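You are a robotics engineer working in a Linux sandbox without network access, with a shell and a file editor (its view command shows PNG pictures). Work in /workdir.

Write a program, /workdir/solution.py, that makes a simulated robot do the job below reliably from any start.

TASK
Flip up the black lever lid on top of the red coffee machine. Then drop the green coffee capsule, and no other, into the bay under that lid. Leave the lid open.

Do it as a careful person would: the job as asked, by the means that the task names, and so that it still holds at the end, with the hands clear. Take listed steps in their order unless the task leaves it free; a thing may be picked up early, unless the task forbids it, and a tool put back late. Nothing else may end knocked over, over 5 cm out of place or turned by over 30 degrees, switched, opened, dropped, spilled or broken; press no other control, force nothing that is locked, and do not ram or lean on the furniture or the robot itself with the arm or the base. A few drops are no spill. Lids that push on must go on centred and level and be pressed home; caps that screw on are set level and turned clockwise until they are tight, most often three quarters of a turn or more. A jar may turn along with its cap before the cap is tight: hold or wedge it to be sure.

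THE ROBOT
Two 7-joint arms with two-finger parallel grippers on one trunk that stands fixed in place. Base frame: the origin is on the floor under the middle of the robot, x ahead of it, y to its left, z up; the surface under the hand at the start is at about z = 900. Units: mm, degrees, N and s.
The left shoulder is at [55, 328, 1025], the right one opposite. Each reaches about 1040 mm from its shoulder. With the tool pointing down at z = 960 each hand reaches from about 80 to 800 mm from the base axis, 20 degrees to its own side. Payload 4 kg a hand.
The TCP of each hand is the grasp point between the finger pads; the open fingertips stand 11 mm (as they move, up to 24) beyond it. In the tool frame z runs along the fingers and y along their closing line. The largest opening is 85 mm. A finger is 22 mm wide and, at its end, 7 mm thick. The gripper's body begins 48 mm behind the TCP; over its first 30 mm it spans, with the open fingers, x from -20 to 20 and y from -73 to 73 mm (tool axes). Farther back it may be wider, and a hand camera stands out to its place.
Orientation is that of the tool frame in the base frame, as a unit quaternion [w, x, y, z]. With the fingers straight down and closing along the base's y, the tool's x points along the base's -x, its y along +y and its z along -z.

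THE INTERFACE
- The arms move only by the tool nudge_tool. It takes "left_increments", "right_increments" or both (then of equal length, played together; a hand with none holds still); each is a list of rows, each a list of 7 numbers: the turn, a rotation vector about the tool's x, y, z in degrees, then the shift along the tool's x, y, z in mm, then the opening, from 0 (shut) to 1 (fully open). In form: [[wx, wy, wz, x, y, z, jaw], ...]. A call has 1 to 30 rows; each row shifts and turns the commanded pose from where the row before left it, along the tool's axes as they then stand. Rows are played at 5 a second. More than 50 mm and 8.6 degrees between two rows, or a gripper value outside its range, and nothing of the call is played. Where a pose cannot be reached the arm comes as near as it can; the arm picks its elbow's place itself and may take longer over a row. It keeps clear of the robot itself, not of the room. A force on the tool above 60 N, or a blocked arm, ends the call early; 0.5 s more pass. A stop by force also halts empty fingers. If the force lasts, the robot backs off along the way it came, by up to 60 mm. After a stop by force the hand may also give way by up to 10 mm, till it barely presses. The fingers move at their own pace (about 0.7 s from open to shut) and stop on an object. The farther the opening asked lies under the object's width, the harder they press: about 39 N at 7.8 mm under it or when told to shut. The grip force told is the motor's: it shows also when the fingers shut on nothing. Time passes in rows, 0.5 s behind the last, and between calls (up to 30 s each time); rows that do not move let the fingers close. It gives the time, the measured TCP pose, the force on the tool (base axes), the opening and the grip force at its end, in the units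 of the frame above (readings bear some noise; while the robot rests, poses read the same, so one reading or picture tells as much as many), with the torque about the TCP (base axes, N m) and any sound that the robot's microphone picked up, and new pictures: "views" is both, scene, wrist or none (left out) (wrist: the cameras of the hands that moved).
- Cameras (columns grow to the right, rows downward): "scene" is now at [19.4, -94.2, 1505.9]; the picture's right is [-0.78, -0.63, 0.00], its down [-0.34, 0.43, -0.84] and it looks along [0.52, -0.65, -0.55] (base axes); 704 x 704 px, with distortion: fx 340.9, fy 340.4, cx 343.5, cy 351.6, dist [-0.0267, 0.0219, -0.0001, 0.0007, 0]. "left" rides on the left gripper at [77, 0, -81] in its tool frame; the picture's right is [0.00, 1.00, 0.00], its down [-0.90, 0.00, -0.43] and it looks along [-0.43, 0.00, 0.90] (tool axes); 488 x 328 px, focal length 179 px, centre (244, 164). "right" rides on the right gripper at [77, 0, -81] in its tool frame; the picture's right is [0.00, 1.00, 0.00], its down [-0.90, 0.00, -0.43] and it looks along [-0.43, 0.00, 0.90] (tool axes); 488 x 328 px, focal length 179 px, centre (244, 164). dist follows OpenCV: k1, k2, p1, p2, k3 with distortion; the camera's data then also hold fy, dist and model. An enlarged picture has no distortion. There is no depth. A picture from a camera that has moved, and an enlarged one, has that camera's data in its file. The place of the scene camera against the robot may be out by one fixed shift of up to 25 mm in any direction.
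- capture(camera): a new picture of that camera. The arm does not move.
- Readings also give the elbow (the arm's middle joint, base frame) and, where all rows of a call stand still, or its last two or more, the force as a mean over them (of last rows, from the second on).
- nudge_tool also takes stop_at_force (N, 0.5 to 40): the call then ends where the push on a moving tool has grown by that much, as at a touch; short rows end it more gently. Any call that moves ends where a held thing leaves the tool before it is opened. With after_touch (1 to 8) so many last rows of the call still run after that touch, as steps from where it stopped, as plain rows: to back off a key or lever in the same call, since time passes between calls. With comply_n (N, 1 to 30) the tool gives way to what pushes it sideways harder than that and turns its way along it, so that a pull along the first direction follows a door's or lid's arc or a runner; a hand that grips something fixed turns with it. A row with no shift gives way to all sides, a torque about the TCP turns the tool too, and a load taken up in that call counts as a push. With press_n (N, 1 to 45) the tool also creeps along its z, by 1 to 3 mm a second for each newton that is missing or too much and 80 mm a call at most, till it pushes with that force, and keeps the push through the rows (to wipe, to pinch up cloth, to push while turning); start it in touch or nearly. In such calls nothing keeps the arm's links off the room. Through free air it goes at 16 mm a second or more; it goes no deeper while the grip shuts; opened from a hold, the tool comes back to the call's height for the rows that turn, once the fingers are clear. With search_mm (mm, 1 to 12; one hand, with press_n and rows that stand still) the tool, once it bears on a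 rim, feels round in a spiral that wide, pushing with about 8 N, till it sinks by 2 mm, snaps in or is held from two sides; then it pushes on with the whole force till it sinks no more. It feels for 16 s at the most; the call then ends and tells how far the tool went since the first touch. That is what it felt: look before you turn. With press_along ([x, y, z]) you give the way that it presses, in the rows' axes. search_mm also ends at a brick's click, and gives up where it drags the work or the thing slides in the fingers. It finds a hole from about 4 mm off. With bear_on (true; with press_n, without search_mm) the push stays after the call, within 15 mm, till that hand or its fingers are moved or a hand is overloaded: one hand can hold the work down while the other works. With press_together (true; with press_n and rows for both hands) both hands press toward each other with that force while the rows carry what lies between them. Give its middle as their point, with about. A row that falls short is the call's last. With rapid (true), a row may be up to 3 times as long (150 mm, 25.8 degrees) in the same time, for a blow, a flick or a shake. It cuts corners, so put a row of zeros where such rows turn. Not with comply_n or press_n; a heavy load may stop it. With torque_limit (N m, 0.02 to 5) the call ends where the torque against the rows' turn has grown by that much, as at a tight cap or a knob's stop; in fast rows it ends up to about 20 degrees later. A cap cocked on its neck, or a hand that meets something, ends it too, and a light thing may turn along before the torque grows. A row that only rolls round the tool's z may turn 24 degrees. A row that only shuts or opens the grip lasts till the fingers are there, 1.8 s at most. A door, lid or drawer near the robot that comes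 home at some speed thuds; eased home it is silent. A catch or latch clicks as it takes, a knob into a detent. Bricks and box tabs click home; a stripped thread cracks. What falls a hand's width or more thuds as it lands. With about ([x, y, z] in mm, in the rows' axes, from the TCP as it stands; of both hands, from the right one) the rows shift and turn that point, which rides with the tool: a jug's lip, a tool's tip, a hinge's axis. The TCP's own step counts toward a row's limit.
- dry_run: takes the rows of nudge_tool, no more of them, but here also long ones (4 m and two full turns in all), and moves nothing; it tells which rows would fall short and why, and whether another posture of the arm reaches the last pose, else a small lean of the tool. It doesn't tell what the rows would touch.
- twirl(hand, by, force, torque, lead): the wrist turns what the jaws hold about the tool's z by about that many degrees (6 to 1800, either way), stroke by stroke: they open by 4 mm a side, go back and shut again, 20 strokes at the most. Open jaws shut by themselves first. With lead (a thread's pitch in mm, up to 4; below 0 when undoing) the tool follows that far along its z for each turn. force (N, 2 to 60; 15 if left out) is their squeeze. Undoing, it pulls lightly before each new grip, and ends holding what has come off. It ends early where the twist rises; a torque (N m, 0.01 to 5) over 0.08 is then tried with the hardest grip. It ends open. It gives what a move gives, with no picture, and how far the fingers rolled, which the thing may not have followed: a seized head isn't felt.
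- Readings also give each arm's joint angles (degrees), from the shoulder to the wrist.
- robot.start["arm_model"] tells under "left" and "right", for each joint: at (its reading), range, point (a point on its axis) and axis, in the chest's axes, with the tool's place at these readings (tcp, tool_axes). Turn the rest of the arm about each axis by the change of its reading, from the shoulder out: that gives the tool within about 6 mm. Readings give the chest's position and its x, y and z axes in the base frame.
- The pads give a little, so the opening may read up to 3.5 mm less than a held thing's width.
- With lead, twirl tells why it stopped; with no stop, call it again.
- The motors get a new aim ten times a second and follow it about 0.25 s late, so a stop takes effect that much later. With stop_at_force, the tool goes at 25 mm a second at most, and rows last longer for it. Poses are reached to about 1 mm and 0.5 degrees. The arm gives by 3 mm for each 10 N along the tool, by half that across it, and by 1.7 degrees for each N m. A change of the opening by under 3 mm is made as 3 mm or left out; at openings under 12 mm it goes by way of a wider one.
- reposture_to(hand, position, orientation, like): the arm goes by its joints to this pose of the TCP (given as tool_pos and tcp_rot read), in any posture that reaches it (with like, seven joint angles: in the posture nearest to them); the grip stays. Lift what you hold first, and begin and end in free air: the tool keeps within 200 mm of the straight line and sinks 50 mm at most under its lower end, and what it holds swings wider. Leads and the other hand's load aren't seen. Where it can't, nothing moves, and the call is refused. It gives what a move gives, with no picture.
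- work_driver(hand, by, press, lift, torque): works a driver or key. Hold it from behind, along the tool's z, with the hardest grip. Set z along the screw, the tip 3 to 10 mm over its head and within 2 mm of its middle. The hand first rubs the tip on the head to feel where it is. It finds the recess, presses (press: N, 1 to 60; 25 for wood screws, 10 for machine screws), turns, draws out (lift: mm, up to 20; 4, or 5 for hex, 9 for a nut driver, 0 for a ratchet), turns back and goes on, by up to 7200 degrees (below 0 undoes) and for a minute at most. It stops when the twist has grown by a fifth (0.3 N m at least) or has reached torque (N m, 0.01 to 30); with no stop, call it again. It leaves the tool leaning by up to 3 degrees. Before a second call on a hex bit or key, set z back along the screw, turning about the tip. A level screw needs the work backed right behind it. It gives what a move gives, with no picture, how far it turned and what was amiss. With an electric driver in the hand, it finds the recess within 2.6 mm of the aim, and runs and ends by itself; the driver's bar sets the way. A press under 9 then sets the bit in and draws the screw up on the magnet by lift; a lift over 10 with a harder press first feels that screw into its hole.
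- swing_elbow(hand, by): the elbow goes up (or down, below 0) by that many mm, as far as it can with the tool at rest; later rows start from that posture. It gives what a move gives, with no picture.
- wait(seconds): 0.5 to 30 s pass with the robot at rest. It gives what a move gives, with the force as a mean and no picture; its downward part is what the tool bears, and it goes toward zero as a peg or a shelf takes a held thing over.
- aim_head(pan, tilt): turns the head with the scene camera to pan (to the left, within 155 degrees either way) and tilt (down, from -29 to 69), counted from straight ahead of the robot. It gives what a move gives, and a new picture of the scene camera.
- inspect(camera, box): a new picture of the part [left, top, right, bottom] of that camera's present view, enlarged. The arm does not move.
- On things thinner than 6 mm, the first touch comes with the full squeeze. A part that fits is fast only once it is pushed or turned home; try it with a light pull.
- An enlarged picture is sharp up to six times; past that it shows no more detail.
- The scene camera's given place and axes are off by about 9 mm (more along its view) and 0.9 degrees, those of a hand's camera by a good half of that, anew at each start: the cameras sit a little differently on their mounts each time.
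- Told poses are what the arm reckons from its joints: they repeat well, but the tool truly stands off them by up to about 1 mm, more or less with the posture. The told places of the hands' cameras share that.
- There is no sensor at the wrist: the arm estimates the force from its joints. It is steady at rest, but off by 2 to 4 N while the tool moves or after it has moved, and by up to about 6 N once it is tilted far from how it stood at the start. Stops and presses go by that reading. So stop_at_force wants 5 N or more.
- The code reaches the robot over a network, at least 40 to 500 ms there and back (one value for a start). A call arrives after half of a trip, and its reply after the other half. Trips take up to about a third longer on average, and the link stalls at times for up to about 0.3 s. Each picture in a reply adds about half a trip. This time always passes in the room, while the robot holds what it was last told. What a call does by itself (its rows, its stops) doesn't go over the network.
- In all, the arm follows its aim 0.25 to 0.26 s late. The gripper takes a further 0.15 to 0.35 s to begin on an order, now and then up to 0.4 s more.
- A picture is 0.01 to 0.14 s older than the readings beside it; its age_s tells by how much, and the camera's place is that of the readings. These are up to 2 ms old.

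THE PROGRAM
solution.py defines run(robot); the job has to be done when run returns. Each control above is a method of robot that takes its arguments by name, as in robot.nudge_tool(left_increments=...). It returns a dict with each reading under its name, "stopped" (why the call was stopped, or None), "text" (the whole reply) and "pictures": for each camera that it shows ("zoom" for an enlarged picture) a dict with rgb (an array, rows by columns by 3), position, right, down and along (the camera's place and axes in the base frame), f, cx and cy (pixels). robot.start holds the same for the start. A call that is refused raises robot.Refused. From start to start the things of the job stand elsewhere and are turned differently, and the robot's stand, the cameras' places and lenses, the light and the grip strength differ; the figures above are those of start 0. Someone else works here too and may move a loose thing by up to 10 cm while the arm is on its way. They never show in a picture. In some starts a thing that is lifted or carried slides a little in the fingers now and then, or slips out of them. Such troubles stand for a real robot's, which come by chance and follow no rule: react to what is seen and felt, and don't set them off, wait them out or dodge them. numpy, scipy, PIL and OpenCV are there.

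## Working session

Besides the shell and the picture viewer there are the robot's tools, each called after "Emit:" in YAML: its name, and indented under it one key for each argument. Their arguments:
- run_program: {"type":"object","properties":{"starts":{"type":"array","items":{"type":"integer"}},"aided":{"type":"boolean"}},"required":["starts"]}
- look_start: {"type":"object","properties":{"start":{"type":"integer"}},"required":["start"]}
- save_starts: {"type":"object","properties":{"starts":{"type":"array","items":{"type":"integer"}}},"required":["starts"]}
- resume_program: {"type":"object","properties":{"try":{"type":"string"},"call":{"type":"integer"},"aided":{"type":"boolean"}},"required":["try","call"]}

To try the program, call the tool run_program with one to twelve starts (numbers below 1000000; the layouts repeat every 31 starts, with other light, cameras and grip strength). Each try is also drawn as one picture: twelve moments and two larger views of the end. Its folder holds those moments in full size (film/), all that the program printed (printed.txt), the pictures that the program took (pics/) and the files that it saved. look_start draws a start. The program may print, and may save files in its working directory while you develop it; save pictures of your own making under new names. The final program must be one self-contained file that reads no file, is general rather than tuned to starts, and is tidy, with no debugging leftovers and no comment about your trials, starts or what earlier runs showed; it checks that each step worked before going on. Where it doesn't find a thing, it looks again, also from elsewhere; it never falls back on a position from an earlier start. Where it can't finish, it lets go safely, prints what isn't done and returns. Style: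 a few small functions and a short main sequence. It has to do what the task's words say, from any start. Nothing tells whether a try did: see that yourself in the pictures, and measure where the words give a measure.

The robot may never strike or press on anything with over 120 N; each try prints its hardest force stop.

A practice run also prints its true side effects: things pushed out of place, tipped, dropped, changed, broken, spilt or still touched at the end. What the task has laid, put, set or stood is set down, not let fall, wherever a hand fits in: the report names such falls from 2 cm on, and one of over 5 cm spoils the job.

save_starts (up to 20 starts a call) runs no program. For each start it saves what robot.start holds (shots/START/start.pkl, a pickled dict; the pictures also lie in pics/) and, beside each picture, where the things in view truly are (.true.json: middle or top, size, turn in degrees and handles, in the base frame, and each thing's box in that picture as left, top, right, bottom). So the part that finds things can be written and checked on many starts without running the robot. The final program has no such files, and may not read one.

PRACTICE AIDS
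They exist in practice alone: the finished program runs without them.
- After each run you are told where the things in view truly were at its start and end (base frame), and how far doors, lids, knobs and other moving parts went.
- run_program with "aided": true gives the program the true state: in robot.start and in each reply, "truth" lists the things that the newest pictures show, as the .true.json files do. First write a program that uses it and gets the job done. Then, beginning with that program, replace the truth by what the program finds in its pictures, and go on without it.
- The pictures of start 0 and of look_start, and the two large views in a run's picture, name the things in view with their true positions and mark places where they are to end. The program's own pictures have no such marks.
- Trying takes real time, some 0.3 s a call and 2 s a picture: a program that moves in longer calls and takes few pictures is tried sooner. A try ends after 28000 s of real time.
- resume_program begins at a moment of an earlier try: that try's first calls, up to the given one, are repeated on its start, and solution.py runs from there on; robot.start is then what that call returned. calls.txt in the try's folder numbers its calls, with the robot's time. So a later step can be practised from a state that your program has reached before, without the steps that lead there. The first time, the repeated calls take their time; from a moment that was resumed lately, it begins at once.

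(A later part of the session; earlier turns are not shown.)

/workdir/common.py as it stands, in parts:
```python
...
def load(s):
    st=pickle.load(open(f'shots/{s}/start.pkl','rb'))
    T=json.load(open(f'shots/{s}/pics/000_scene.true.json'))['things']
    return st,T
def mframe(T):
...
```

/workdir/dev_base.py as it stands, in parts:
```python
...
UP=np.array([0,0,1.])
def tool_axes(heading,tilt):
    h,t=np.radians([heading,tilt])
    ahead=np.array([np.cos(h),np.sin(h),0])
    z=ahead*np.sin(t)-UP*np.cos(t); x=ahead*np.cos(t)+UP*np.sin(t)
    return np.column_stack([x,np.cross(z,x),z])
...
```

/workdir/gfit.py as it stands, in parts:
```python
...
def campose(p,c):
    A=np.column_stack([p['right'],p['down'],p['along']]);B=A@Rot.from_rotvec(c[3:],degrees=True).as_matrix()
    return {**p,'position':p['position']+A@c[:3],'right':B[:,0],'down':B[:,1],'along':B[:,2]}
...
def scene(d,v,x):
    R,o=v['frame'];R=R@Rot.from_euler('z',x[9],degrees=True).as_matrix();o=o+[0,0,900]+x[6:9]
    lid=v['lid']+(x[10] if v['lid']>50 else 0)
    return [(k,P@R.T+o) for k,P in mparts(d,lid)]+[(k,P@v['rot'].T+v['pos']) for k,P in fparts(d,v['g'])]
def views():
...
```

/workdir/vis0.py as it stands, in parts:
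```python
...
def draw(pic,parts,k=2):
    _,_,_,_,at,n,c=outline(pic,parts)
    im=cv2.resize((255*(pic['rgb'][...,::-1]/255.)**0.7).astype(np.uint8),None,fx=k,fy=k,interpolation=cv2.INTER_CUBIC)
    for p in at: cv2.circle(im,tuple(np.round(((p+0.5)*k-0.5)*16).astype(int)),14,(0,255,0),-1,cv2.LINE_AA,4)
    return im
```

```bash
cd /workdir; python gfit.py "[(5,1),(4,1),(3,1),(3,1),(2,1),(2,1),(2,1),(2,1)]"; cat > gshow.py <<'E'
from gfit import *
V=views();X=np.load('X.npy');r=int(sys.argv[1])
ims=[draw(campose(v['pic'],X[r,:6]),scene(D,v,X[r])) for v in V if v['run']==r and v['tag'] in sys.argv[2:]]
cv2.imwrite('m.png',np.vstack([np.hstack(ims[i:i+2]) for i in range(0,len(ims),2)]))
E
python gshow.py 5 far lookz prepryz open nearz fing
```

```text
5 22127 0.39 0.8
4 22075 0.39 0.82
3 22074 0.38 0.83
3 22171 0.38 0.83
2 22088 0.36 0.85
2 22160 0.36 0.85
2 22179 0.36 0.85
2 22197 0.36 0.85
{'bw': 60.9, 'by0': 78.3, 'by1': 224.3, 'bz': 206.8, 'br': 17.2, 'kx': 40.8, 'ky': 156.0, 'ky2': 194.2, 'kr': 8.7, 'kz': 211.5, 'sw': 20.8, 'sy': 203.0, 'sz': 236.0, 'cw': 49.9, 'cy0': 8.8, 'cy1': 123.2, 'cz0': 149.8, 'cz1': 237.2, 'cr': 8.8, 'tw': 48.9, 'ty0': -30.8, 'tz': 19.2, 'tr': 4.2, 'fw': 43.1, 'hw': 29.7, 'hy0': -6.1, 'hy1': 16.6, 'hz0': 238.2, 'hz1': 247.0, 'hr': 2.2, 'lw': 19.3, 'lz0': 238.1, 'lz1': 244.5, 'my0': 8.5, 'mz0': 151.2, 'e85': -1.0, 'e65': -0.9, 'e45': -0.6, 'e32': -0.0, 'c': 1.4, 'fx': 10.1, 'th': 7.6, 'gap': -0.1}
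[[-0.3 -2.2  7.1 -0.   0.4 -0.4  0.1 -0.6 -0.1 -0.2  0.1]
 [-1.3  0.4  1.6  0.1  0.4  0.1 -0.  -0.1  0.2  0.1 -0.1]
 [ 1.4 -2.1 -1.7  0.3  0.   0.2 -0.5 -0.3 -0.2  0.   0. ]
 [-1.3  2.1  4.   0.4  0.2 -0.1 -0.5 -0.1 -0.1 -0.1 -0.1]
 [-0.6 -0.9 -4.4  0.4  0.3  0.3 -0.4  0.4 -0.8  0.1  0.2]
 [ 3.2 -1.6 -0.4 -0.4 -0.1  0.4  0.   0.2  0.7  0.2 -0.1]
 [ 4.1 -2.4 -3.6 -0.6 -0.1  0.3  0.1  1.1  0.  -0.1 -0.2]
 [-0.7  3.2  3.5 -0.1  0.   0.3 -0.1 -0.2  0.   0.1  0.1]]
```

View /workdir/m.png

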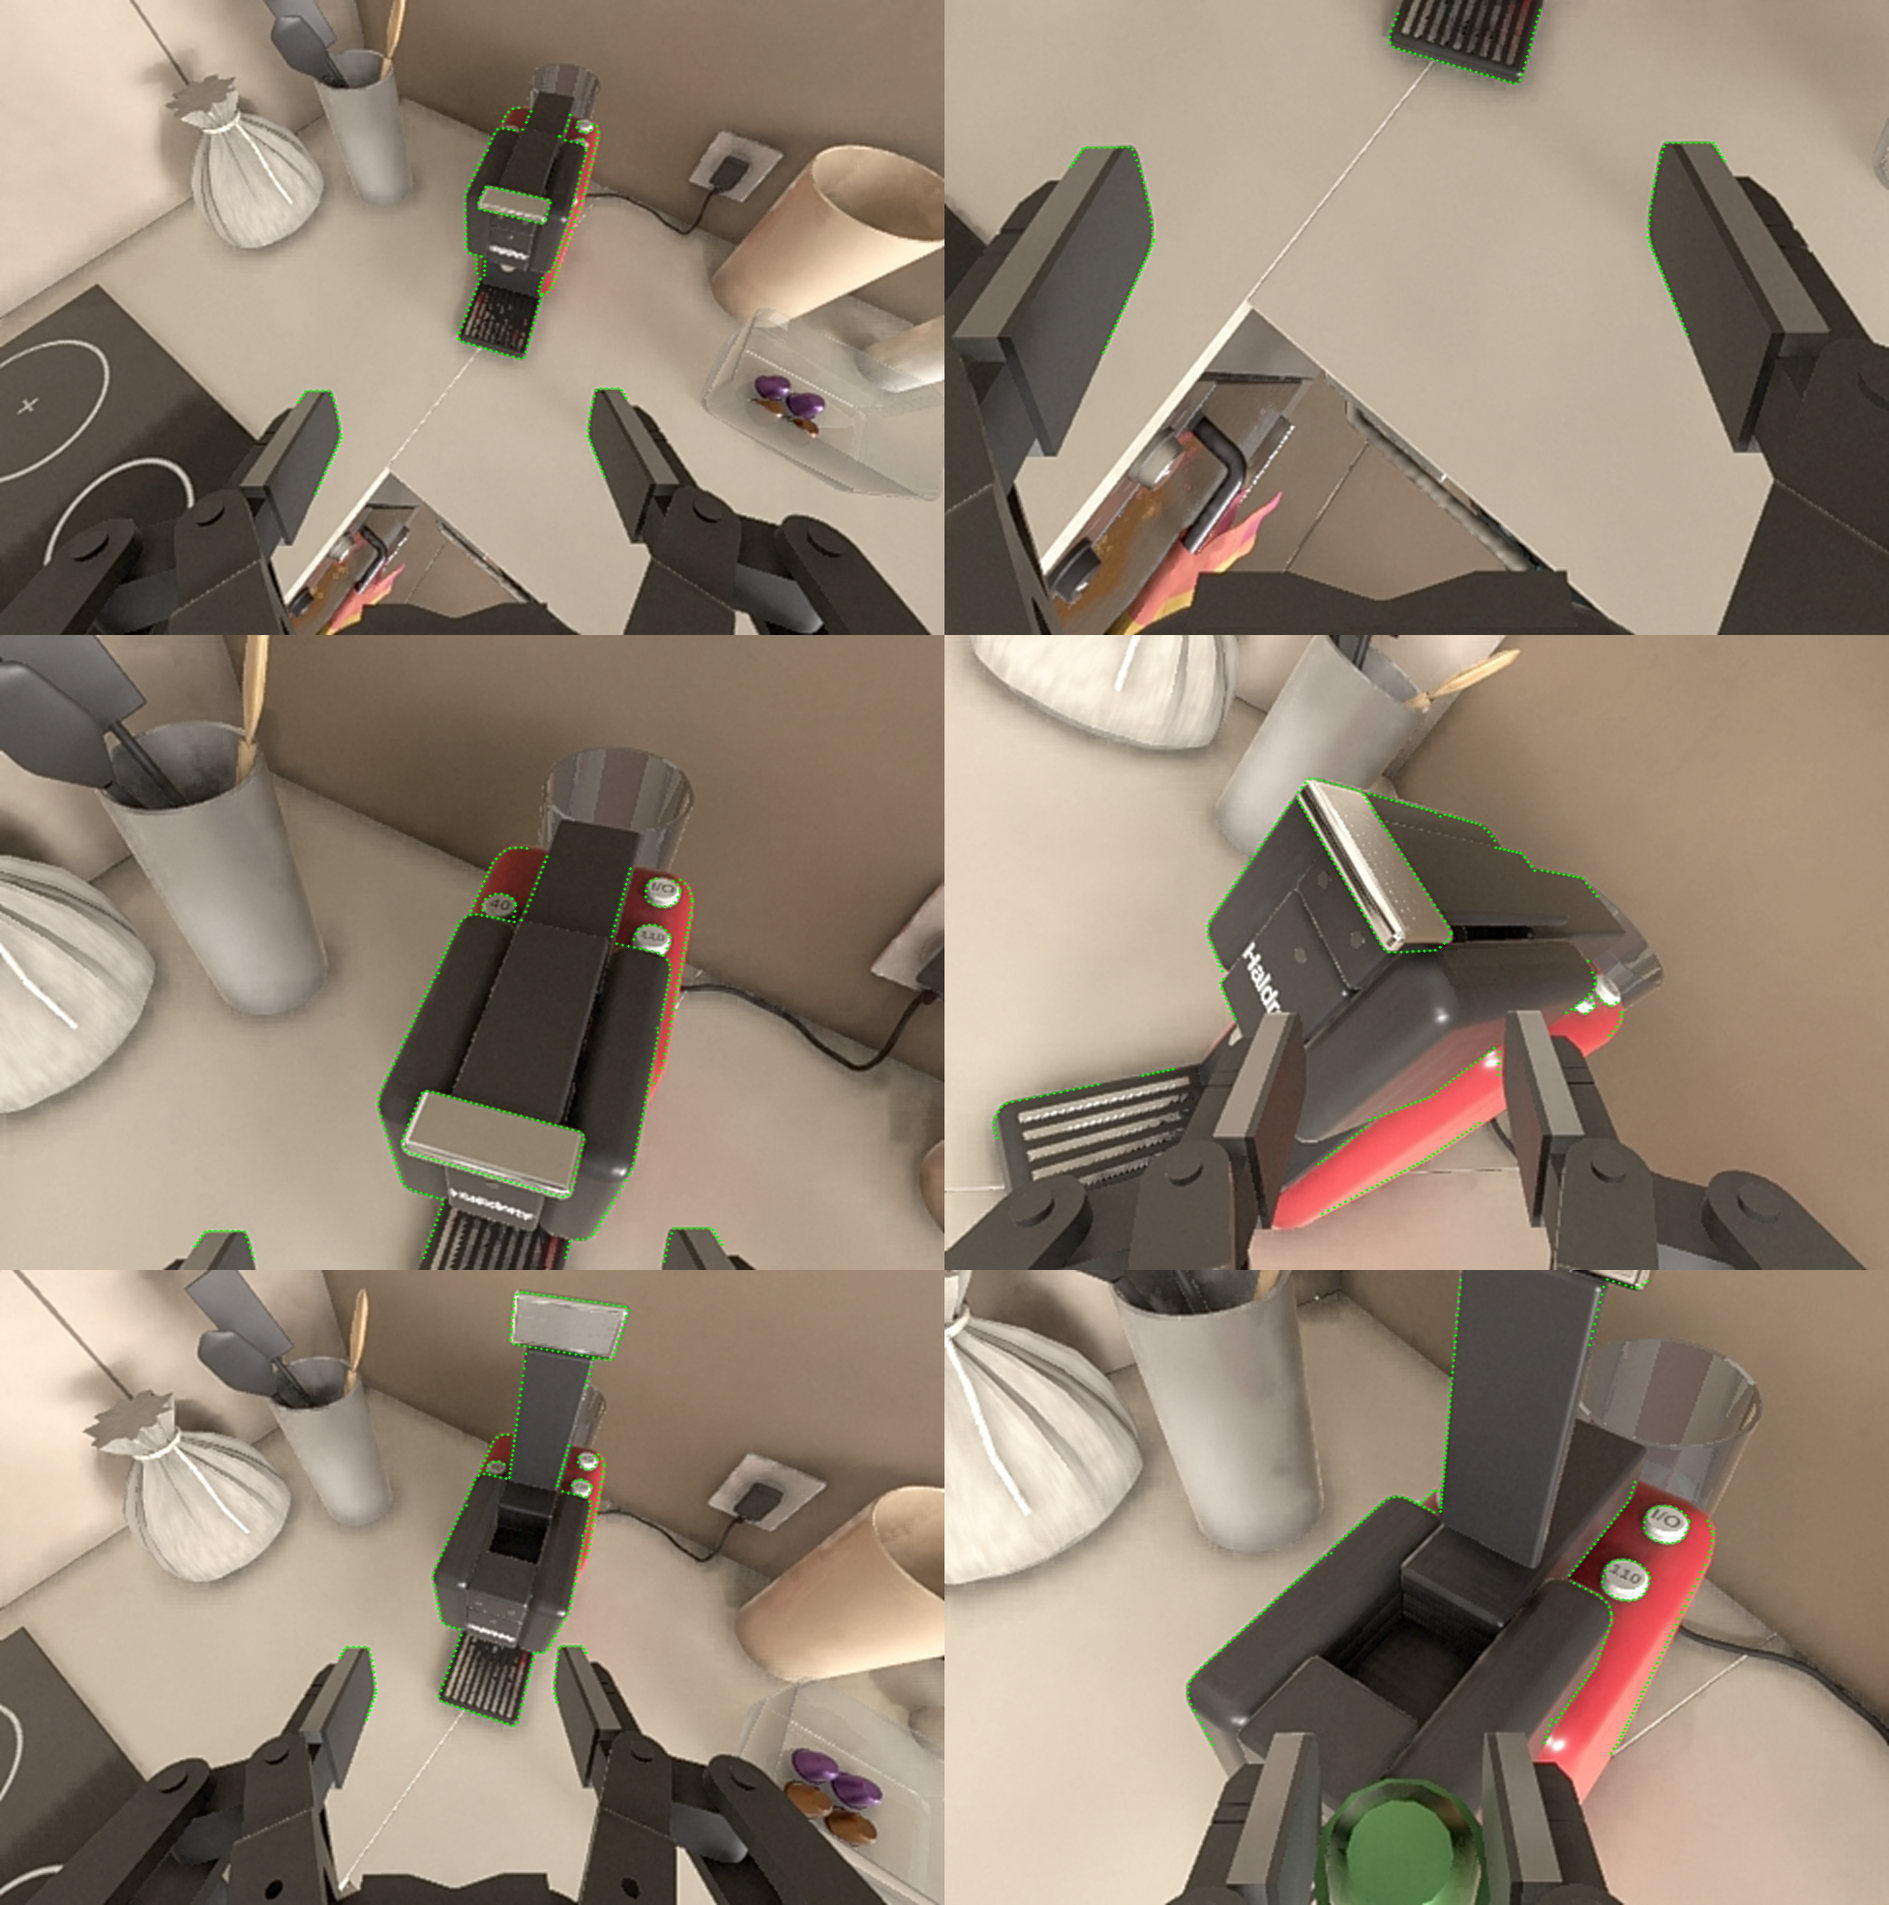

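```bash
cd /workdir; cat > iksim.py <<'E'
from common import *
from dev_base import tool_axes,UP
from scipy.spatial.transform import Rotation as Rot, Slerp
from scipy.optimize import least_squares
import sys
np.set_printoptions(precision=0,suppress=True,linewidth=200)
class K:
    def __init__(s,st,side):
        s.m={k:np.array(v,float) for k,v in st['arm_model'][side].items()};s.c=np.array(st['chest position'],float)
        s.S=s.m['point'][1]+s.c
    def fk(s,q,n=7,p=None):
        m=s.m;p=m['tcp'] if p is None else p;R=m['tool_axes'].T
        T=Rot.from_rotvec(m['axis']*(q-m['at'])[:,None],degrees=True).as_matrix()
        for t,o in zip(T[:n][::-1],m['point'][:n][::-1]): p,R=o+t@(p-o),t@R
        return p+s.c,R
    def elbow(s,q): return s.fk(q,3,s.m['point'][3])[0]
    def ik(s,p,R,W):
        ah=R[:,2]*[1,1,0]*200+p-310*R[:,2]-s.S
        b=np.degrees(np.arctan2(ah[1],ah[0]))*s.m['axis'][0][2]
        rest=np.array([b,15,0,90,0,0,0.])
        def res(q):
            P,A=s.fk(q);return np.r_[P-p,300*Rot.from_matrix(A@R.T).as_rotvec(),W*(q-rest)]
        r=least_squares(res,rest,bounds=(s.m['range'][:,0]+3,s.m['range'][:,1]-3));return r.x,np.linalg.norm(r.fun[:6])
def ext(g): return 24-57+np.sqrt(57**2-(g/2-6.5)**2)
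W=np.array([.3,0,1.5,0,1,0,.7])*.02
if __name__=='__main__':
  for n in map(int,sys.argv[1:]):
    st,T=load(n);R,o=mframe(T);M=lambda *v:o+R@np.array(v,float);hd=np.degrees(np.arctan2(R[1,1],R[0,1]))
    side='right' if o[1]<0 else 'left';k=K(st,side);S=k.S
    d=M(0,67,0)-S;radial=np.clip(np.degrees(np.arctan2(d[1],d[0]))-hd,-40,40)
    c=[t['centre'] for t in T if t['name']=='coffee capsule' and t['foot_top_z'][0]<903];c=np.array(c[0] if c else [112,-610,913.]);c[2]=900
    Rv=tool_axes(hd+radial/2,55);Rl=tool_axes(hd+35,80)@Rot.from_euler('z',-39,degrees=True).as_matrix();R1=Rl@Rot.from_euler('z',27,degrees=True).as_matrix();back=Rl[:,2]*[1,1,0]
    P=M(28,0,1141);best=None
    for off in range(-90,91,15):
        Rp=tool_axes(hd+off,50);G=c+35*UP
        qs=[k.ik(x,Rp,W) for x in(G,G-45*Rp[:,2]+25*UP)]
        cost=abs(off)+sum(100*e*(e>2)+3*max(0,q[3]-130)+3*max(0,abs(q[5])-100) for q,e in qs)
        if best is None or cost<best[0]: best=cost,off,Rp
    Rp=best[2];Rd=tool_axes(hd+radial,62);ad=Rd[:,2]*[1,1,0];Dp=M(0,67,1161)-9*ad
    poses=[('far',M(30,-210,1250),Rv),('pre1',P-110*back+50*UP,Rl),('pre',P-45*back,Rl),('pry',P,R1),('top',M(28,115,1240),R1),('back',M(28,115,1240)-130*back,R1),('look',M(10,-90,1235),Rv),('hover',G+180*UP,Rp),('preg',G-45*Rp[:,2]+25*UP,Rp),('grasp',G,Rp),('lift',G+180*UP,Rp),('near',Dp+50*UP-120*ad,Rd),('drop',Dp,Rd),('done',M(10,-40,1225),tool_axes(hd+radial/2,55))]
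    q0=np.array(st[f'{side}_joint angles']);p0=np.array(st[f'{side}_tool_pos']);print('start',n,side,'off',best[1],q0,k.m['axis'][0],k.fk(q0)[0]-p0)
    for tag,p,A in poses:
        q,e=k.ik(p,A,W);pts=np.array([k.fk(q0+(q-q0)*s)[0] for s in np.linspace(0,1,11)]);u=(p-p0)/np.linalg.norm(p-p0);dv=(pts-p0)-np.outer((pts-p0)@u,u)
        print('  %-6s'%tag,q,'err %.1f'%e,'elbow',k.elbow(q),'bulge',dv[np.argmax(np.linalg.norm(dv,axis=1))]@R,'dq %.0f'%abs(q-q0).max());q0,p0=q,p
E
python iksim.py 3 1 20 12 21
```

```text
start 3 right off 0 [  39.   25.   66.   72.  -23.   97. -158.] [0. 0. 1.] [ 0. -0. -0.]
  far    [ 44.  25.  13.  62.  35.  54. -52.] err 0.0 elbow [ 191. -213. 1407.] bulge [  6.  61. -20.] dq 105
  pre1   [ 20.  24.   9.  98.  -3. -21.  38.] err 0.0 elbow [ 223. -277. 1409.] bulge [-50.   3. -46.] dq 90
  pre    [ 18.  35.   9.  89.  -1. -24.  34.] err 0.0 elbow [ 292. -259. 1369.] bulge [-1.  1.  2.] dq 11
  pry    [ 15.  40.   5.  79.  -4. -19.  12.] err 0.0 elbow [ 323. -263. 1346.] bulge [-0. -0.  0.] dq 23
  top    [ 4. 51. -7. 38. -1. 11. 18.] err 0.0 elbow [ 388. -313. 1288.] bulge [-20.   2.  -3.] dq 41
  back   [ 0. 31. -8. 77. 10. -7.  6.] err 0.0 elbow [ 276. -335. 1386.] bulge [5. 3. 5.] dq 39
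  look   [ 31.  38.  12.  41.  23.  54. -38.] err 0.0 elbow [ 289. -200. 1353.] bulge [-20.  19. -21.] dq 61
  hover  [ 13.  11.  11. 103.  45.  28. -61.] err 0.0 elbow [ 138. -318. 1438.] bulge [10. 45. 17.] dq 62
  preg   [   4.   18.   -4.  121.   99.   26. -121.] err 0.1 elbow [ 191. -327. 1424.] bulge [13.  7. -2.] dq 60
  grasp  [ 25.  29.  29. 120. -41. -14.  13.] err 0.0 elbow [ 252. -249. 1390.] bulge [-43. -82. -53.] dq 139
  lift   [ 13.  11.  11. 103.  45.  28. -61.] err 0.0 elbow [ 138. -318. 1438.] bulge [-72. -23.   0.] dq 85
  near   [10. 32. -1. 63. -1. 23.  1.] err 0.0 elbow [ 280. -299. 1382.] bulge [ -0.   8. -10.] dq 62
  drop   [10. 51. -0. 36. -0. 31.  1.] err 0.0 elbow [ 383. -279. 1289.] bulge [-1.  2.  5.] dq 27
  done   [ 25.  45.  10.  30.  20.  57. -32.] err 0.0 elbow [ 333. -207. 1320.] bulge [-12.  -6.  -8.] dq 33
start 1 right off 60 [ -96.    5.  -26.   87.    2.   89. -110.] [0. 0. 1.] [-0. -0.  0.]
  far    [-77. -30. -28. 109.   5.  46. -23.] err 0.0 elbow [   5. -122. 1386.] bulge [-7. 20. -5.] dq 86
  pre1   [-89.  -8.   3. 137.  71. -53.  -9.] err 0.0 elbow [  54. -271. 1442.] bulge [41. 26. 95.] dq 98
  pre    [-80.   6.  -0. 137.  50. -52.  11.] err 0.0 elbow [  62. -371. 1444.] bulge [-1.  3.  4.] dq 21
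  pry    [-76.  10.  -2. 131.  44. -49. -14.] err 0.0 elbow [  72. -401. 1439.] bulge [1. 1. 0.] dq 25
  top    [-76.  14.  -1. 102.  69. -35. -46.] err 0.0 elbow [  80. -431. 1433.] bulge [-9.  2. -3.] dq 32
  back   [-88.   1.   1. 117.  77. -48. -48.] err 0.0 elbow [  55. -340. 1446.] bulge [6. 4. 3.] dq 15
  look   [-49. -10. -11. 104.  35.  40. -47.] err 0.0 elbow [   8. -279. 1439.] bulge [-30.  26.  36.] dq 88
  hover  [ 19. -90.  10. 112.  36. 106.  -6.] err 0.0 elbow [-335. -475. 1026.] bulge [-10. -84. 134.] dq 80
  preg   [-164.   18.  -10.  122.  -29.   82.  151.] err 0.0 elbow [ -65. -360. 1426.] bulge [ -61. -125.    3.] dq 184
  grasp  [-163.   24.  -15.  130.  -32.   67.  154.] err 0.0 elbow [-102. -373. 1411.] bulge [ 2.  1. -1.] dq 14
  lift   [ 19. -90.  10. 112.  36. 106.  -6.] err 0.0 elbow [-335. -475. 1026.] bulge [ -82. -105.    0.] dq 183
  near   [-55.  -9.   2. 115.  -3.  12.   3.] err 0.0 elbow [  18. -279. 1441.] bulge [ -92. -127.  111.] dq 94
  drop   [-61.   8.  -4. 107.  -1.   3.   2.] err 0.0 elbow [  85. -385. 1441.] bulge [-1.  1.  4.] dq 17
  done   [-47.  -4.  -4. 102.  35.  35. -45.] err 0.0 elbow [  35. -311. 1445.] bulge [-27. -10. -13.] dq 47
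start 20 left off 0 [-103.    4.  -14.   87.    1.   89.  -91.] [ 0.  0. -1.] [ 0.  0. -0.]
  far    [-69. -37.  12. 114.  -1.  48.  10.] err 0.0 elbow [ -35.   96. 1361.] bulge [ 9. 13. -2.] dq 101
  pre1   [-134.  -36.  -70.  130.  -98.  -22.   18.] err 0.1 elbow [ 226.  143. 1363.] bulge [107.   0. 109.] dq 97
  pre    [-41.   8.  -1. 134. -74. -65.  -2.] err 0.0 elbow [ 101.  373. 1441.] bulge [-55. -15.  24.] dq 93
  pry    [-48.  11.   0. 130. -67. -60.  24.] err 0.0 elbow [ 108.  392. 1438.] bulge [1. 1. 0.] dq 26
  top    [  78.  -64.   68.  103.  -36. -114.   88.] err 0.0 elbow [ -11.  699. 1215.] bulge [  -3. -224.  261.] dq 126
  back   [-39.   6.  -3. 113. -88. -65.  51.] err 0.0 elbow [  89.  361. 1443.] bulge [-120.  -84.  262.] dq 116
  look   [-73. -19.  13. 110. -13.  35.  21.] err 0.0 elbow [  15.  204. 1424.] bulge [-15.   9.  91.] dq 99
  hover  [ 10.  18.  11.  92.  51.  59. -91.] err 0.0 elbow [ 192.  312. 1424.] bulge [ -6.  59. -44.] dq 112
  preg   [  19.   27.   18.  107.   59.   47. -114.] err 0.0 elbow [ 242.  273. 1400.] bulge [ 5.  3. -1.] dq 23
  grasp  [ 40.  46.  61. 109.  17.  20. -80.] err 0.0 elbow [ 299.  140. 1315.] bulge [-18. -28. -18.] dq 43
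  lift   [ 10.  18.  11.  92.  51.  59. -91.] err 0.0 elbow [ 192.  312. 1424.] bulge [  5. -14.   0.] dq 49
  near   [-76. -14.   2. 118.  -2.  14.   2.] err 0.0 elbow [  31.  231. 1432.] bulge [  1.  57. -43.] dq 94
  drop   [-88.   4. -10. 112.  -6.   2.   7.] err 0.0 elbow [  55.  357. 1445.] bulge [3. 2. 4.] dq 18
  done   [-76. -11.   9. 108. -17.  31.  23.] err 0.0 elbow [  35.  252. 1437.] bulge [-7.  0.  1.] dq 29
start 12 right off 60 [  39.   25.   67.   72.  -23.   97. -158.] [0. 0. 1.] [-0.  0. -0.]
  far    [ 49.  18.  11.  72.  41.  54. -59.] err 0.0 elbow [ 148. -237. 1426.] bulge [ -3.  55. -18.] dq 99
  pre1   [ 22.  18.   8. 108.  -6. -25.  41.] err 0.0 elbow [ 181. -287. 1426.] bulge [-56.  -2. -61.] dq 100
  pre    [ 21.  29.   8. 100.  -3. -29.  37.] err 0.0 elbow [ 254. -262. 1392.] bulge [-1.  1.  2.] dq 11
  pry    [ 18.  34.   5.  91.  -5. -25.  13.] err 0.0 elbow [ 285. -263. 1374.] bulge [-0. -0.  0.] dq 24
  top    [ 4. 42. -9. 57.  5.  1. 13.] err 0.0 elbow [ 339. -316. 1340.] bulge [-18.   2.  -2.] dq 34
  back   [  2.  24.  -7.  88.  12. -12.   3.] err 0.0 elbow [ 230. -328. 1410.] bulge [1. 1. 4.] dq 31
  look   [ 37.  29.  13.  57.  28.  49. -44.] err 0.0 elbow [ 229. -209. 1391.] bulge [-19.  19. -24.] dq 61
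  hover  [-69.   2.   0. 113. -48.  85. 119.] err 0.0 elbow [  59. -343. 1446.] bulge [ 45. 135. -57.] dq 162
  preg   [-82.  15.  -8. 126. -48.  69. 140.] err 0.0 elbow [  70. -440. 1431.] bulge [5. 8. 0.] dq 21
  grasp  [-79.  23. -13. 131. -55.  57. 147.] err 0.0 elbow [  85. -489. 1414.] bulge [1. 3. 0.] dq 13
  lift   [-69.   2.   0. 113. -48.  85. 119.] err 0.0 elbow [  59. -343. 1446.] bulge [ 9. 17.  0.] dq 29
  near   [12. 24. -1. 76. -1. 18.  1.] err 0.0 elbow [ 229. -301. 1409.] bulge [ 63. 122. -64.] dq 117
  drop   [12. 41. -1. 56. -1. 21.  1.] err 0.0 elbow [ 330. -278. 1343.] bulge [-1.  2.  4.] dq 20
  done   [ 32.  34.  12.  50.  23.  48. -38.] err 0.0 elbow [ 266. -209. 1371.] bulge [-15.  -8. -11.] dq 39
start 21 right off 0 [-109.  -22.  -77.   90.  -21.   95. -148.] [0. 0. 1.] [-0.  0. -0.]
  far    [ 43.  14.   9.  77.  45.  57. -64.] err 0.0 elbow [ 139. -263. 1433.] bulge [57. 87. 56.] dq 153
  pre1   [ 15.  14.   8. 113. -12. -27.  47.] err 0.0 elbow [ 157. -309. 1434.] bulge [-61.  -7. -77.] dq 111
  pre    [ 14.  25.   8. 107.  -7. -32.  41.] err 0.0 elbow [ 237. -291. 1405.] bulge [-1.  1.  2.] dq 12
  pry    [ 11.  30.   5.  98.  -8. -28.  16.] err 0.0 elbow [ 268. -294. 1389.] bulge [-0. -0.  0.] dq 25
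  top    [-3. 36. -5. 68.  6. -3.  9.] err 0.0 elbow [ 305. -348. 1366.] bulge [-17.   1.  -1.] dq 31
  back   [ -3.  19.  -3.  95.   9. -14.   4.] err 0.0 elbow [ 196. -343. 1423.] bulge [-0. -0.  4.] dq 28
  look   [ 32.  25.  13.  65.  32.  48. -49.] err 0.0 elbow [ 214. -242. 1406.] bulge [-19.  19. -27.] dq 63
  hover  [ 26.  14.  11.  98.  52.  44. -81.] err 0.0 elbow [ 155. -289. 1433.] bulge [ 0. 10. -1.] dq 34
  preg   [ 69.  36.  69. 116.   9.  12. -57.] err 0.0 elbow [ 160. -100. 1363.] bulge [-7.  3. -1.] dq 58
  grasp  [ 58.  43.  62. 116. -10.   3. -40.] err 0.0 elbow [ 220.  -88. 1330.] bulge [-4. -1. -1.] dq 20
  lift   [ 26.  14.  11.  98.  52.  44. -81.] err 0.0 elbow [ 155. -289. 1433.] bulge [-20. -33.   0.] dq 62
  near   [ 4. 19.  0. 83.  0. 16. -0.] err 0.0 elbow [ 198. -325. 1422.] bulge [-30. -12. -29.] dq 80
  drop   [ 4. 35.  0. 66.  0. 17. -0.] err 0.0 elbow [ 303. -317. 1368.] bulge [-1.  1.  4.] dq 17
  done   [ 26.  29.  13.  59.  27.  46. -43.] err 0.0 elbow [ 247. -244. 1391.] bulge [-17.  -9. -13.] dq 42
```

```bash
cd /workdir; cat > solution.py <<'E'
"""Flip up the coffee machine's lid and drop the green capsule into the bay under it.

Units are mm and degrees. The machine's own frame lies on the counter under the lid's
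handle bar: x to the right as seen from the front, y into the machine, z up.
"""
import itertools
from typing import NamedTuple

import cv2
import numpy as np
from scipy.ndimage import map_coordinates
from scipy.optimize import least_squares, minimize
from scipy.spatial.transform import Rotation

UP = np.array([0.0, 0.0, 1.0])
COUNTER = 900.0
HINGE = np.array([0.0, 113.0, 241.0])
HEAD_TOP = 238.0
BAY = np.array([0.0, 67.0, 208.0])
LID_OPEN, LID_STOP = 85.0, 95.0
CAPSULE_RADIUS, CAPSULE_MIDDLE = 16.0, 11.0
PRY_GAP, PICK_GAP, FULL_GAP = 45.0, 58.0, 85.0
LOW_CORNER = np.array([-11.0, 0.0, 23.5])
TRIES = 4


class Trouble(Exception):
    """The job cannot go on."""


# ---------------------------------------------------------------- shapes

def turn(axes, angles):
    return Rotation.from_euler(axes, angles, degrees=True).as_matrix()


def tool_axes(heading, tilt, roll=0.0):
    """Fingers raised by tilt from straight down toward the heading, camera on top."""
    return turn("ZYZ", [heading, 180 - tilt, 180 + roll])


def bearing(way):
    return np.degrees(np.arctan2(way[1], way[0]))


def level(axes):
    """The level direction in which the fingers point."""
    return turn("z", bearing(axes[:, 2]))[:, 0]


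def fingertip(gap):
    """How far the fingertips stand beyond the TCP at this opening."""
    return np.sqrt(57 ** 2 - (gap / 2 - 6.5) ** 2) - 33.8


def block(xs, ys, zs, radius=0.0):
    """Points whose hull is a box with rounded edges."""
    low, high = np.array([xs, ys, zs], float).T
    ways = np.array(list(itertools.product(range(3), repeat=3))[1:] if radius else [UP])
    corner = abs(high - low) / 2 + radius * (ways / np.linalg.norm(ways, axis=1)[:, None] - 1)
    return np.vstack([(low + high) / 2 + corner * s for s in itertools.product((-1, 1), repeat=3)])


def disc(x, y, radius, zs):
    angles = np.linspace(0, 2 * np.pi, 24, endpoint=False)
    return np.array([[x + radius * np.cos(a), y + radius * np.sin(a), z] for a in angles for z in zs])


AROUND, BLACK, RED, BRIGHT, UNKNOWN = range(5)
COLOURS = np.array([[150, 140, 120], [40, 40, 40], [180, 25, 25], [220, 220, 220], [0, 0, 0]], float)
BODY = [  # convex parts, those behind first
    (UNKNOWN, disc(0, 262, 46, (0, 215))),                # water tank
    (RED, block((-61, 61), (78, 224), (0, 207), 17)),     # housing
    (BRIGHT, disc(41, 194, 8.7, (207, 211.5))),           # keys
    (BRIGHT, disc(41, 156, 8.7, (207, 211.5))),
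    (BRIGHT, disc(-41, 156, 8.7, (207, 211.5))),
    (BLACK, block((-21, 21), (110, 203), (205, 236), 2)),  # spine
    (BLACK, block((-43, 43), (77, 78), (10, 197))),       # front panel
    (BLACK, block((-49, 49), (-31, 78), (0, 19), 4)),     # drip tray
    (BLACK, block((-50, 50), (9, 123), (198, 237.3), 9)),  # head
    (BLACK, block((-50, 50), (9, 87), (150, 237.3), 9)),
    (BLACK, block((-21, 21), (8.5, 78), (151, 236))),
]
LID = [
    (BLACK, block((-19.3, 19.3), (10, 115), (238, 244.5), 2)),
    (BRIGHT, block((-29.7, 29.7), (-6, 16.6), (238, 247), 2.2)),  # handle bar
]


class Machine(NamedTuple):
    x: float
    y: float
    z: float
    heading: float
    lid: float

    def at(self, points):
        return np.asarray(points) @ turn("z", self.heading - 90).T + self[:3]

    def local(self, points):
        return (np.asarray(points) - self[:3]) @ turn("z", self.heading - 90)

    def parts(self):
        lid = [(kind, (points - HINGE) @ turn("x", self.lid) + HINGE) for kind, points in LID]
        axes = turn("z", self.heading - 90)
        return [(kind, points @ axes.T + self[:3]) for kind, points in BODY + lid]


def hand_parts(gap):
    """The finger pads, and rough covers for the links, in the tool frame."""
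    tip, inner, parts = fingertip(gap), gap / 2, []
    profile = [(-10, tip - 37), (10, tip - 37)] + [(10 * u, tip - 1.4 * u * u) for u in np.linspace(-1, 1, 7)]
    for s in (-1, 1):
        parts += [
            (UNKNOWN, block((-9, 9), (s * (inner + 6), s * (inner + 19)), (tip - 60, tip - 5))),
            (BLACK, np.array([[x, s * y, z] for y in (inner, inner + 7.5) for x, z in profile])),
            (UNKNOWN, block((-20, 20), (s * (inner - 8), s * (inner + 22)), (-70, tip - 36))),
            (UNKNOWN, block((-20, 20), (s * inner, s * (inner + 50)), (-70, tip - 48))),
        ]
    return parts


# ---------------------------------------------------------------- pictures

class View:
    """A picture with its camera, and the parts of the hand that show in it."""

    def __init__(self, picture, hand=(), mount=(0.0,) * 6):
        self.picture, self.hand = picture, list(hand)
        self.rgb = cv2.GaussianBlur(picture["rgb"].astype(np.float32), (0, 0), 0.8)
        self.lens = np.array([[picture["f"], 0, picture["cx"] - 0.5],
                              [0, picture.get("fy", picture["f"]), picture["cy"] - 0.5], [0, 0, 1]])
        self.dist = np.array(picture.get("dist", [0] * 5), float)
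        self.set_mount(mount)

    def set_mount(self, mount):
        """Correct the told camera pose by a shift and a turn in the camera's axes."""
        told = np.column_stack([self.picture[key] for key in ("right", "down", "along")])
        self.position = self.picture["position"] + told @ mount[:3]
        self.axes = told @ turn("xyz", mount[3:])

    def project(self, points):
        local = (np.atleast_2d(points) - self.position) @ self.axes
        flat = local[:, :2] / np.maximum(local[:, 2:], 1.0)
        r2 = np.minimum((flat ** 2).sum(1, keepdims=True), 3)
        return flat * (1 + self.dist[0] * r2 + self.dist[1] * r2 ** 2) * self.lens.diagonal()[:2] + self.lens[:2, 2]

    def ray(self, pixel):
        """The line of sight through a pixel, per mm of depth."""
        flat = cv2.undistortPoints(np.array([[pixel]], float), self.lens, self.dist)[0, 0]
        return self.axes @ [*flat, 1]

    def on_level(self, pixel, height):
        ray = self.ray(pixel)
        return self.position + ray * (height - self.position[2]) / min(ray[2], -1e-3)

    def redness(self):
        return np.clip((self.rgb[..., 0] / (self.rgb.sum(2) + 10) - 0.46) / 0.12, 0, 1)

    def paint(self, parts):
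        """Number the pixels by the part that covers them; give each part's hull too."""
        labels, hulls = np.zeros(self.rgb.shape[:2], np.uint8), []
        for number, (_, points) in enumerate(parts, 1):
            pixels = self.project(points).clip(-4000, 4000)
            hull = cv2.convexHull(pixels.astype(np.float32), returnPoints=False)[:, 0]
            cv2.fillConvexPoly(labels, np.round(pixels[hull] * 16).astype(np.int32), number, shift=4)
            hulls.append(hull)
        return labels, hulls


def sample(image, pixels, order=1):
    return map_coordinates(image, [pixels[..., 1], pixels[..., 0]], order=order, mode="nearest")


def blobs(mask, least):
    """The middle and area of each patch of the mask, the largest first."""
    _, _, stats, middles = cv2.connectedComponentsWithStats(mask.astype(np.uint8))
    found = [(middle, area) for middle, area in zip(middles[1:], stats[1:, cv2.CC_STAT_AREA]) if area >= least]
    return sorted(found, key=lambda blob: -blob[1])


# ---------------------------------------------------------------- seeing the machine

def match_colours(view, guesses):
    """The machine's rough pose, and how well its red and black areas agree (2 at most)."""
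    red, dark = view.redness(), -np.log(view.rgb[..., 0] + 10)

    def agreement(machine):
        parts = machine.parts() + [(UNKNOWN, points) for _, points in view.hand]
        kinds = np.array([AROUND] + [kind for kind, _ in parts], np.uint8)[view.paint(parts)[0]]
        is_red, is_black = kinds == RED, kinds == BLACK
        if min(is_red.sum(), is_black.sum()) < 30:
            return -2.0
        size = int(np.sqrt(is_red.sum() + is_black.sum()) / 3) | 1
        zone = (cv2.dilate((is_red | is_black).view(np.uint8), np.ones((size, size))) > 0) & (kinds < BRIGHT)
        return sum(np.cov(image[zone], wanted[zone])[0, 1] / (image[zone].std() + 0.02) / wanted[zone].std()
                   for image, wanted in ((red, is_red), (dark, is_black)))

    def improve(guess):
        def moved(d):
            return guess._replace(x=guess.x + d[0], y=guess.y + d[1], heading=guess.heading + d[2])
        options = {"initial_simplex": np.vstack([np.zeros(3), np.diag([25, 25, 12])]), "xatol": 1, "fatol": 0.005}
        best = minimize(lambda d: -agreement(moved(d)), np.zeros(3), method="Nelder-Mead", options=options)
        return -best.fun, moved(best.x)

    return max(map(improve, sorted(guesses, key=agreement)[-4:]), default=(-2.0, None))


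def spot_machine(view):
    """Search a whole picture, trying the machine behind each red patch."""
    guesses = []
    for (pixel, _), height in itertools.product(blobs(view.redness() > 0.5, 15)[:6], (60, 130, 200)):
        red = view.on_level(pixel, COUNTER + height)
        if np.linalg.norm(red - view.position) < 1600:
            for skew in range(-75, 76, 15):
                front = Machine(*red[:2], COUNTER, bearing(red - view.position) + skew, 0.0)
                guesses.append(Machine(*front.at([50 * np.sign(skew), -150, 0]), *front[3:]))
    score, machine = match_colours(view, guesses)
    return machine if score > 1.1 else None


class Outline:
    """Points along the colour edges that the parts should show in a view."""

    def __init__(self, view, parts):
        labels, hulls = view.paint(parts)
        kinds = np.array([AROUND] + [kind for kind, _ in parts])
        points = np.vstack([points for _, points in parts])
        firsts = np.cumsum([0] + [len(points) for _, points in parts])
        start = np.concatenate([hull + first for hull, first in zip(hulls, firsts)])
        end = np.concatenate([np.roll(hull, -1) + first for hull, first in zip(hulls, firsts)])
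        sides = (view.project(points[end]) - view.project(points[start])).clip(-2000, 2000)
        lengths = np.linalg.norm(sides, axis=1) + 1e-9
        steps = np.arange(0, lengths.sum() - 1e-6, 2.5)
        side = np.searchsorted(np.cumsum(lengths), steps, "right")
        share = ((np.cumsum(lengths)[side] - steps) / lengths[side])[:, None]
        number = np.searchsorted(firsts, start[side], "right")
        pixels = view.project(points[start[side]] * share + points[end[side]] * (1 - share))
        normals = sides[side, ::-1] * [1, -1] / lengths[side, None]
        inside, outside = sample(labels, pixels - 2 * normals, 0), sample(labels, pixels + 3 * normals, 0)
        shown = ((inside == number) & (outside < number) & (kinds[inside] != kinds[outside])
                 & (np.maximum(kinds[inside], kinds[outside]) != UNKNOWN)
                 & (pixels > 4).all(1) & (pixels < np.array(labels.shape[::-1]) - 5).all(1))
        step = (COLOURS[kinds[outside]] - COLOURS[kinds[inside]])[shown]
        self.view, self.step = view, step / np.linalg.norm(step, axis=1, keepdims=True)
        self.start, self.end, self.share = start[side][shown], end[side][shown], share[shown]
        self.part, self.pixels, self.normals = number[shown] - 1, pixels[shown], normals[shown]

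    def edges(self, reach):
        """How far along its normal the picture's edge lies from each point, and its strength."""
        offsets = np.arange(-reach - 1, reach + 1.1, 0.5)
        across = self.pixels[:, None] + offsets[:, None] * self.normals[:, None]
        profile = sum(sample(self.view.rgb[..., c], across) * self.step[:, c, None] for c in range(3))
        slope = profile[:, 2:] - profile[:, :-2]
        best = np.argmax(slope[:, 1:-1] * np.exp(-0.3 * (offsets[2:-2] / reach) ** 2), axis=1)
        before, peak, after = (slope[np.arange(len(best)), best + i] for i in range(3))
        shift = 0.25 * ((before - after) / np.minimum(before - 2 * peak + after, -1e-6)).clip(-3, 3)
        return offsets[best + 2] + shift, peak

    def support(self, parts, within):
        """The share of these parts' points that lie on an edge of the picture."""
        offset, strength = self.edges(within + 2)
        chosen = np.isin(self.part, parts)
        return np.sum(chosen & (abs(offset) < within) & (strength > 3)) / (chosen.sum() + 10)

    def shifts(self, parts):
        """How far each point goes along its normal if the parts stand like this."""
        points = np.vstack([points for _, points in parts])
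        pixels = self.view.project(points[self.start] * self.share + points[self.end] * (1 - self.share))
        return ((pixels - self.pixels) * self.normals).sum(1)


def fit_edges(view, machine, mount, play, reaches):
    """Fit the machine's pose and the camera's mount to the edges of machine and fingers."""
    state = np.array([*machine, *mount])
    expected = np.array([machine.x, machine.y, COUNTER, machine.heading, machine.lid, *mount])
    spread = np.array([50, 50, 1.5, 10, 5] + [play] * 3 + [play / 8] * 3)

    def parts_at(values):
        view.set_mount(values[5:])
        return Machine(*values[:5]).parts() + view.hand

    for reach in reaches:
        outline = Outline(view, parts_at(state))
        offset, strength = outline.edges(reach)

        def misfit(values, scale=reach / 2.5):
            misses = (outline.shifts(parts_at(values)) - offset)[strength > 3]
            return np.concatenate([scale * np.arctan(misses / scale), (values - expected) / spread])

        state = least_squares(misfit, state, x_scale=spread, ftol=1e-3).x
    quality = Outline(view, parts_at(state)).support(range(len(BODY)), 1.2)
    return quality, Machine(*state[:5]), state[5:]


def lid_angle(view, machine):
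    def support(angle):
        outline = Outline(view, machine._replace(lid=angle).parts() + view.hand)
        return outline.support(len(BODY) + np.arange(len(LID)), 1.5)
    return max(np.arange(0, LID_STOP + 1, 2.5), key=support)


def measure_machine(arm, machine):
    """The machine as the hand's camera shows it near where it was, or None."""
    view = arm.view()
    nearby = [machine._replace(x=machine.x + dx, y=machine.y + dy, heading=machine.heading + skew)
              for dx, dy, skew in itertools.product(range(-100, 101, 40), range(-100, 101, 40), (-15, 0, 15))]
    for search in (False, True):
        view.set_mount(arm.mount)
        guess = match_colours(view, nearby)[1] if search else machine
        _, guess, mount = fit_edges(view, guess, arm.mount, arm.play, (12, 8, 5))
        guess = guess._replace(lid=lid_angle(view, guess))
        quality, guess, mount = fit_edges(view, guess, mount, arm.play, (4, 3, 2))
        if quality > 0.6:
            arm.mount, arm.play = mount, 1.5
            return guess
    return None
E
cat > tv.py <<'E'
import solution as S,numpy as np,time,sys
from common import load,mframe
np.set_printoptions(precision=1,suppress=True,linewidth=170)
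def truth(n):
    R,o=mframe(load(n%31)[1]);return S.Machine(o[0],o[1],900,S.bearing(R[:,1]),0)
def err(m,t): return np.r_[t.local(m[:3]),(m.heading-t.heading+180)%360-180]
if __name__=='__main__':
  mc=S.match_colours
  def spy(v,g):
    r=mc(v,g);spy.r=r;spy.n=len(g);return r
  S.match_colours=spy
  for n in range(31):
    st,T=load(n);t0=time.time();m=S.spot_machine(S.View(st['pictures']['scene']))
    print(n,'%.2f'%spy.r[0],spy.n,err(spy.r[1],truth(n)) if spy.r[1] else None,'%.1fs'%(time.time()-t0),flush=True)
E
python tv.py
```

```text
0 1.54 33 [-8.6 30.4  0.  -1.1] 2.8s
1 1.56 198 [-41.5  -6.5   0.    0.2] 4.1s
2 1.61 198 [-27.8  38.3   0.   -3.8] 3.9s
3 1.59 198 [-24.    2.    0.   -0.9] 3.8s
4 1.63 198 [-36.3  14.2   0.   -2. ] 4.3s
5 1.56 198 [10.5 32.6  0.  -4.3] 4.4s
6 1.60 198 [-24.5   8.7   0.   -2.4] 4.3s
7 1.60 198 [-20.1  37.2   0.   -1.4] 4.2s
8 1.60 198 [ -4.2 -15.7   0.   -0.7] 4.0s
9 1.63 198 [-38.3   9.5   0.   -1.4] 3.5s
10 1.58 165 [-9.2 48.4  0.  -2.9] 3.7s
11 1.61 132 [-9.9 25.6  0.  -2.5] 3.4s
12 1.60 198 [-4.9 44.9  0.  -3.2] 3.4s
13 1.62 198 [-9.8 -4.4  0.  -3.1] 3.4s
14 1.56 198 [-32.7  56.    0.   -3.3] 3.7s
15 1.55 198 [-41.3  53.7   0.   -2.9] 3.8s
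16 1.60 198 [ 6.4 29.   0.  -1.9] 4.1s
17 1.61 198 [ 6.2  9.1  0.  -2.3] 4.0s
18 1.56 66 [-12.4  16.    0.    0.5] 2.8s
19 1.58 198 [ 15.7 -13.6   0.   -2.7] 4.3s
20 1.28 132 [-9.  32.5  0.  -0.9] 4.0s
21 1.62 198 [-14.2  25.6   0.   -0.7] 4.4s
22 1.63 198 [-11.9  30.4   0.   -2.6] 3.8s
23 1.55 198 [ 7.  38.7  0.  -2.9] 4.6s
24 1.60 198 [-21.   29.4   0.   -2. ] 4.1s
25 1.58 198 [-31.3  35.8   0.   -3.1] 4.1s
26 1.58 198 [-2.9 12.8  0.  -0.7] 4.3s
27 1.60 198 [ 4.3 27.9  0.  -2.6] 4.2s
28 1.57 165 [-10.2  -5.6   0.    0.5] 4.2s
29 1.62 198 [-13.7  40.2   0.   -2.4] 4.3s
30 1.58 198 [-9.8 28.9  0.  -3.1] 4.2s
```

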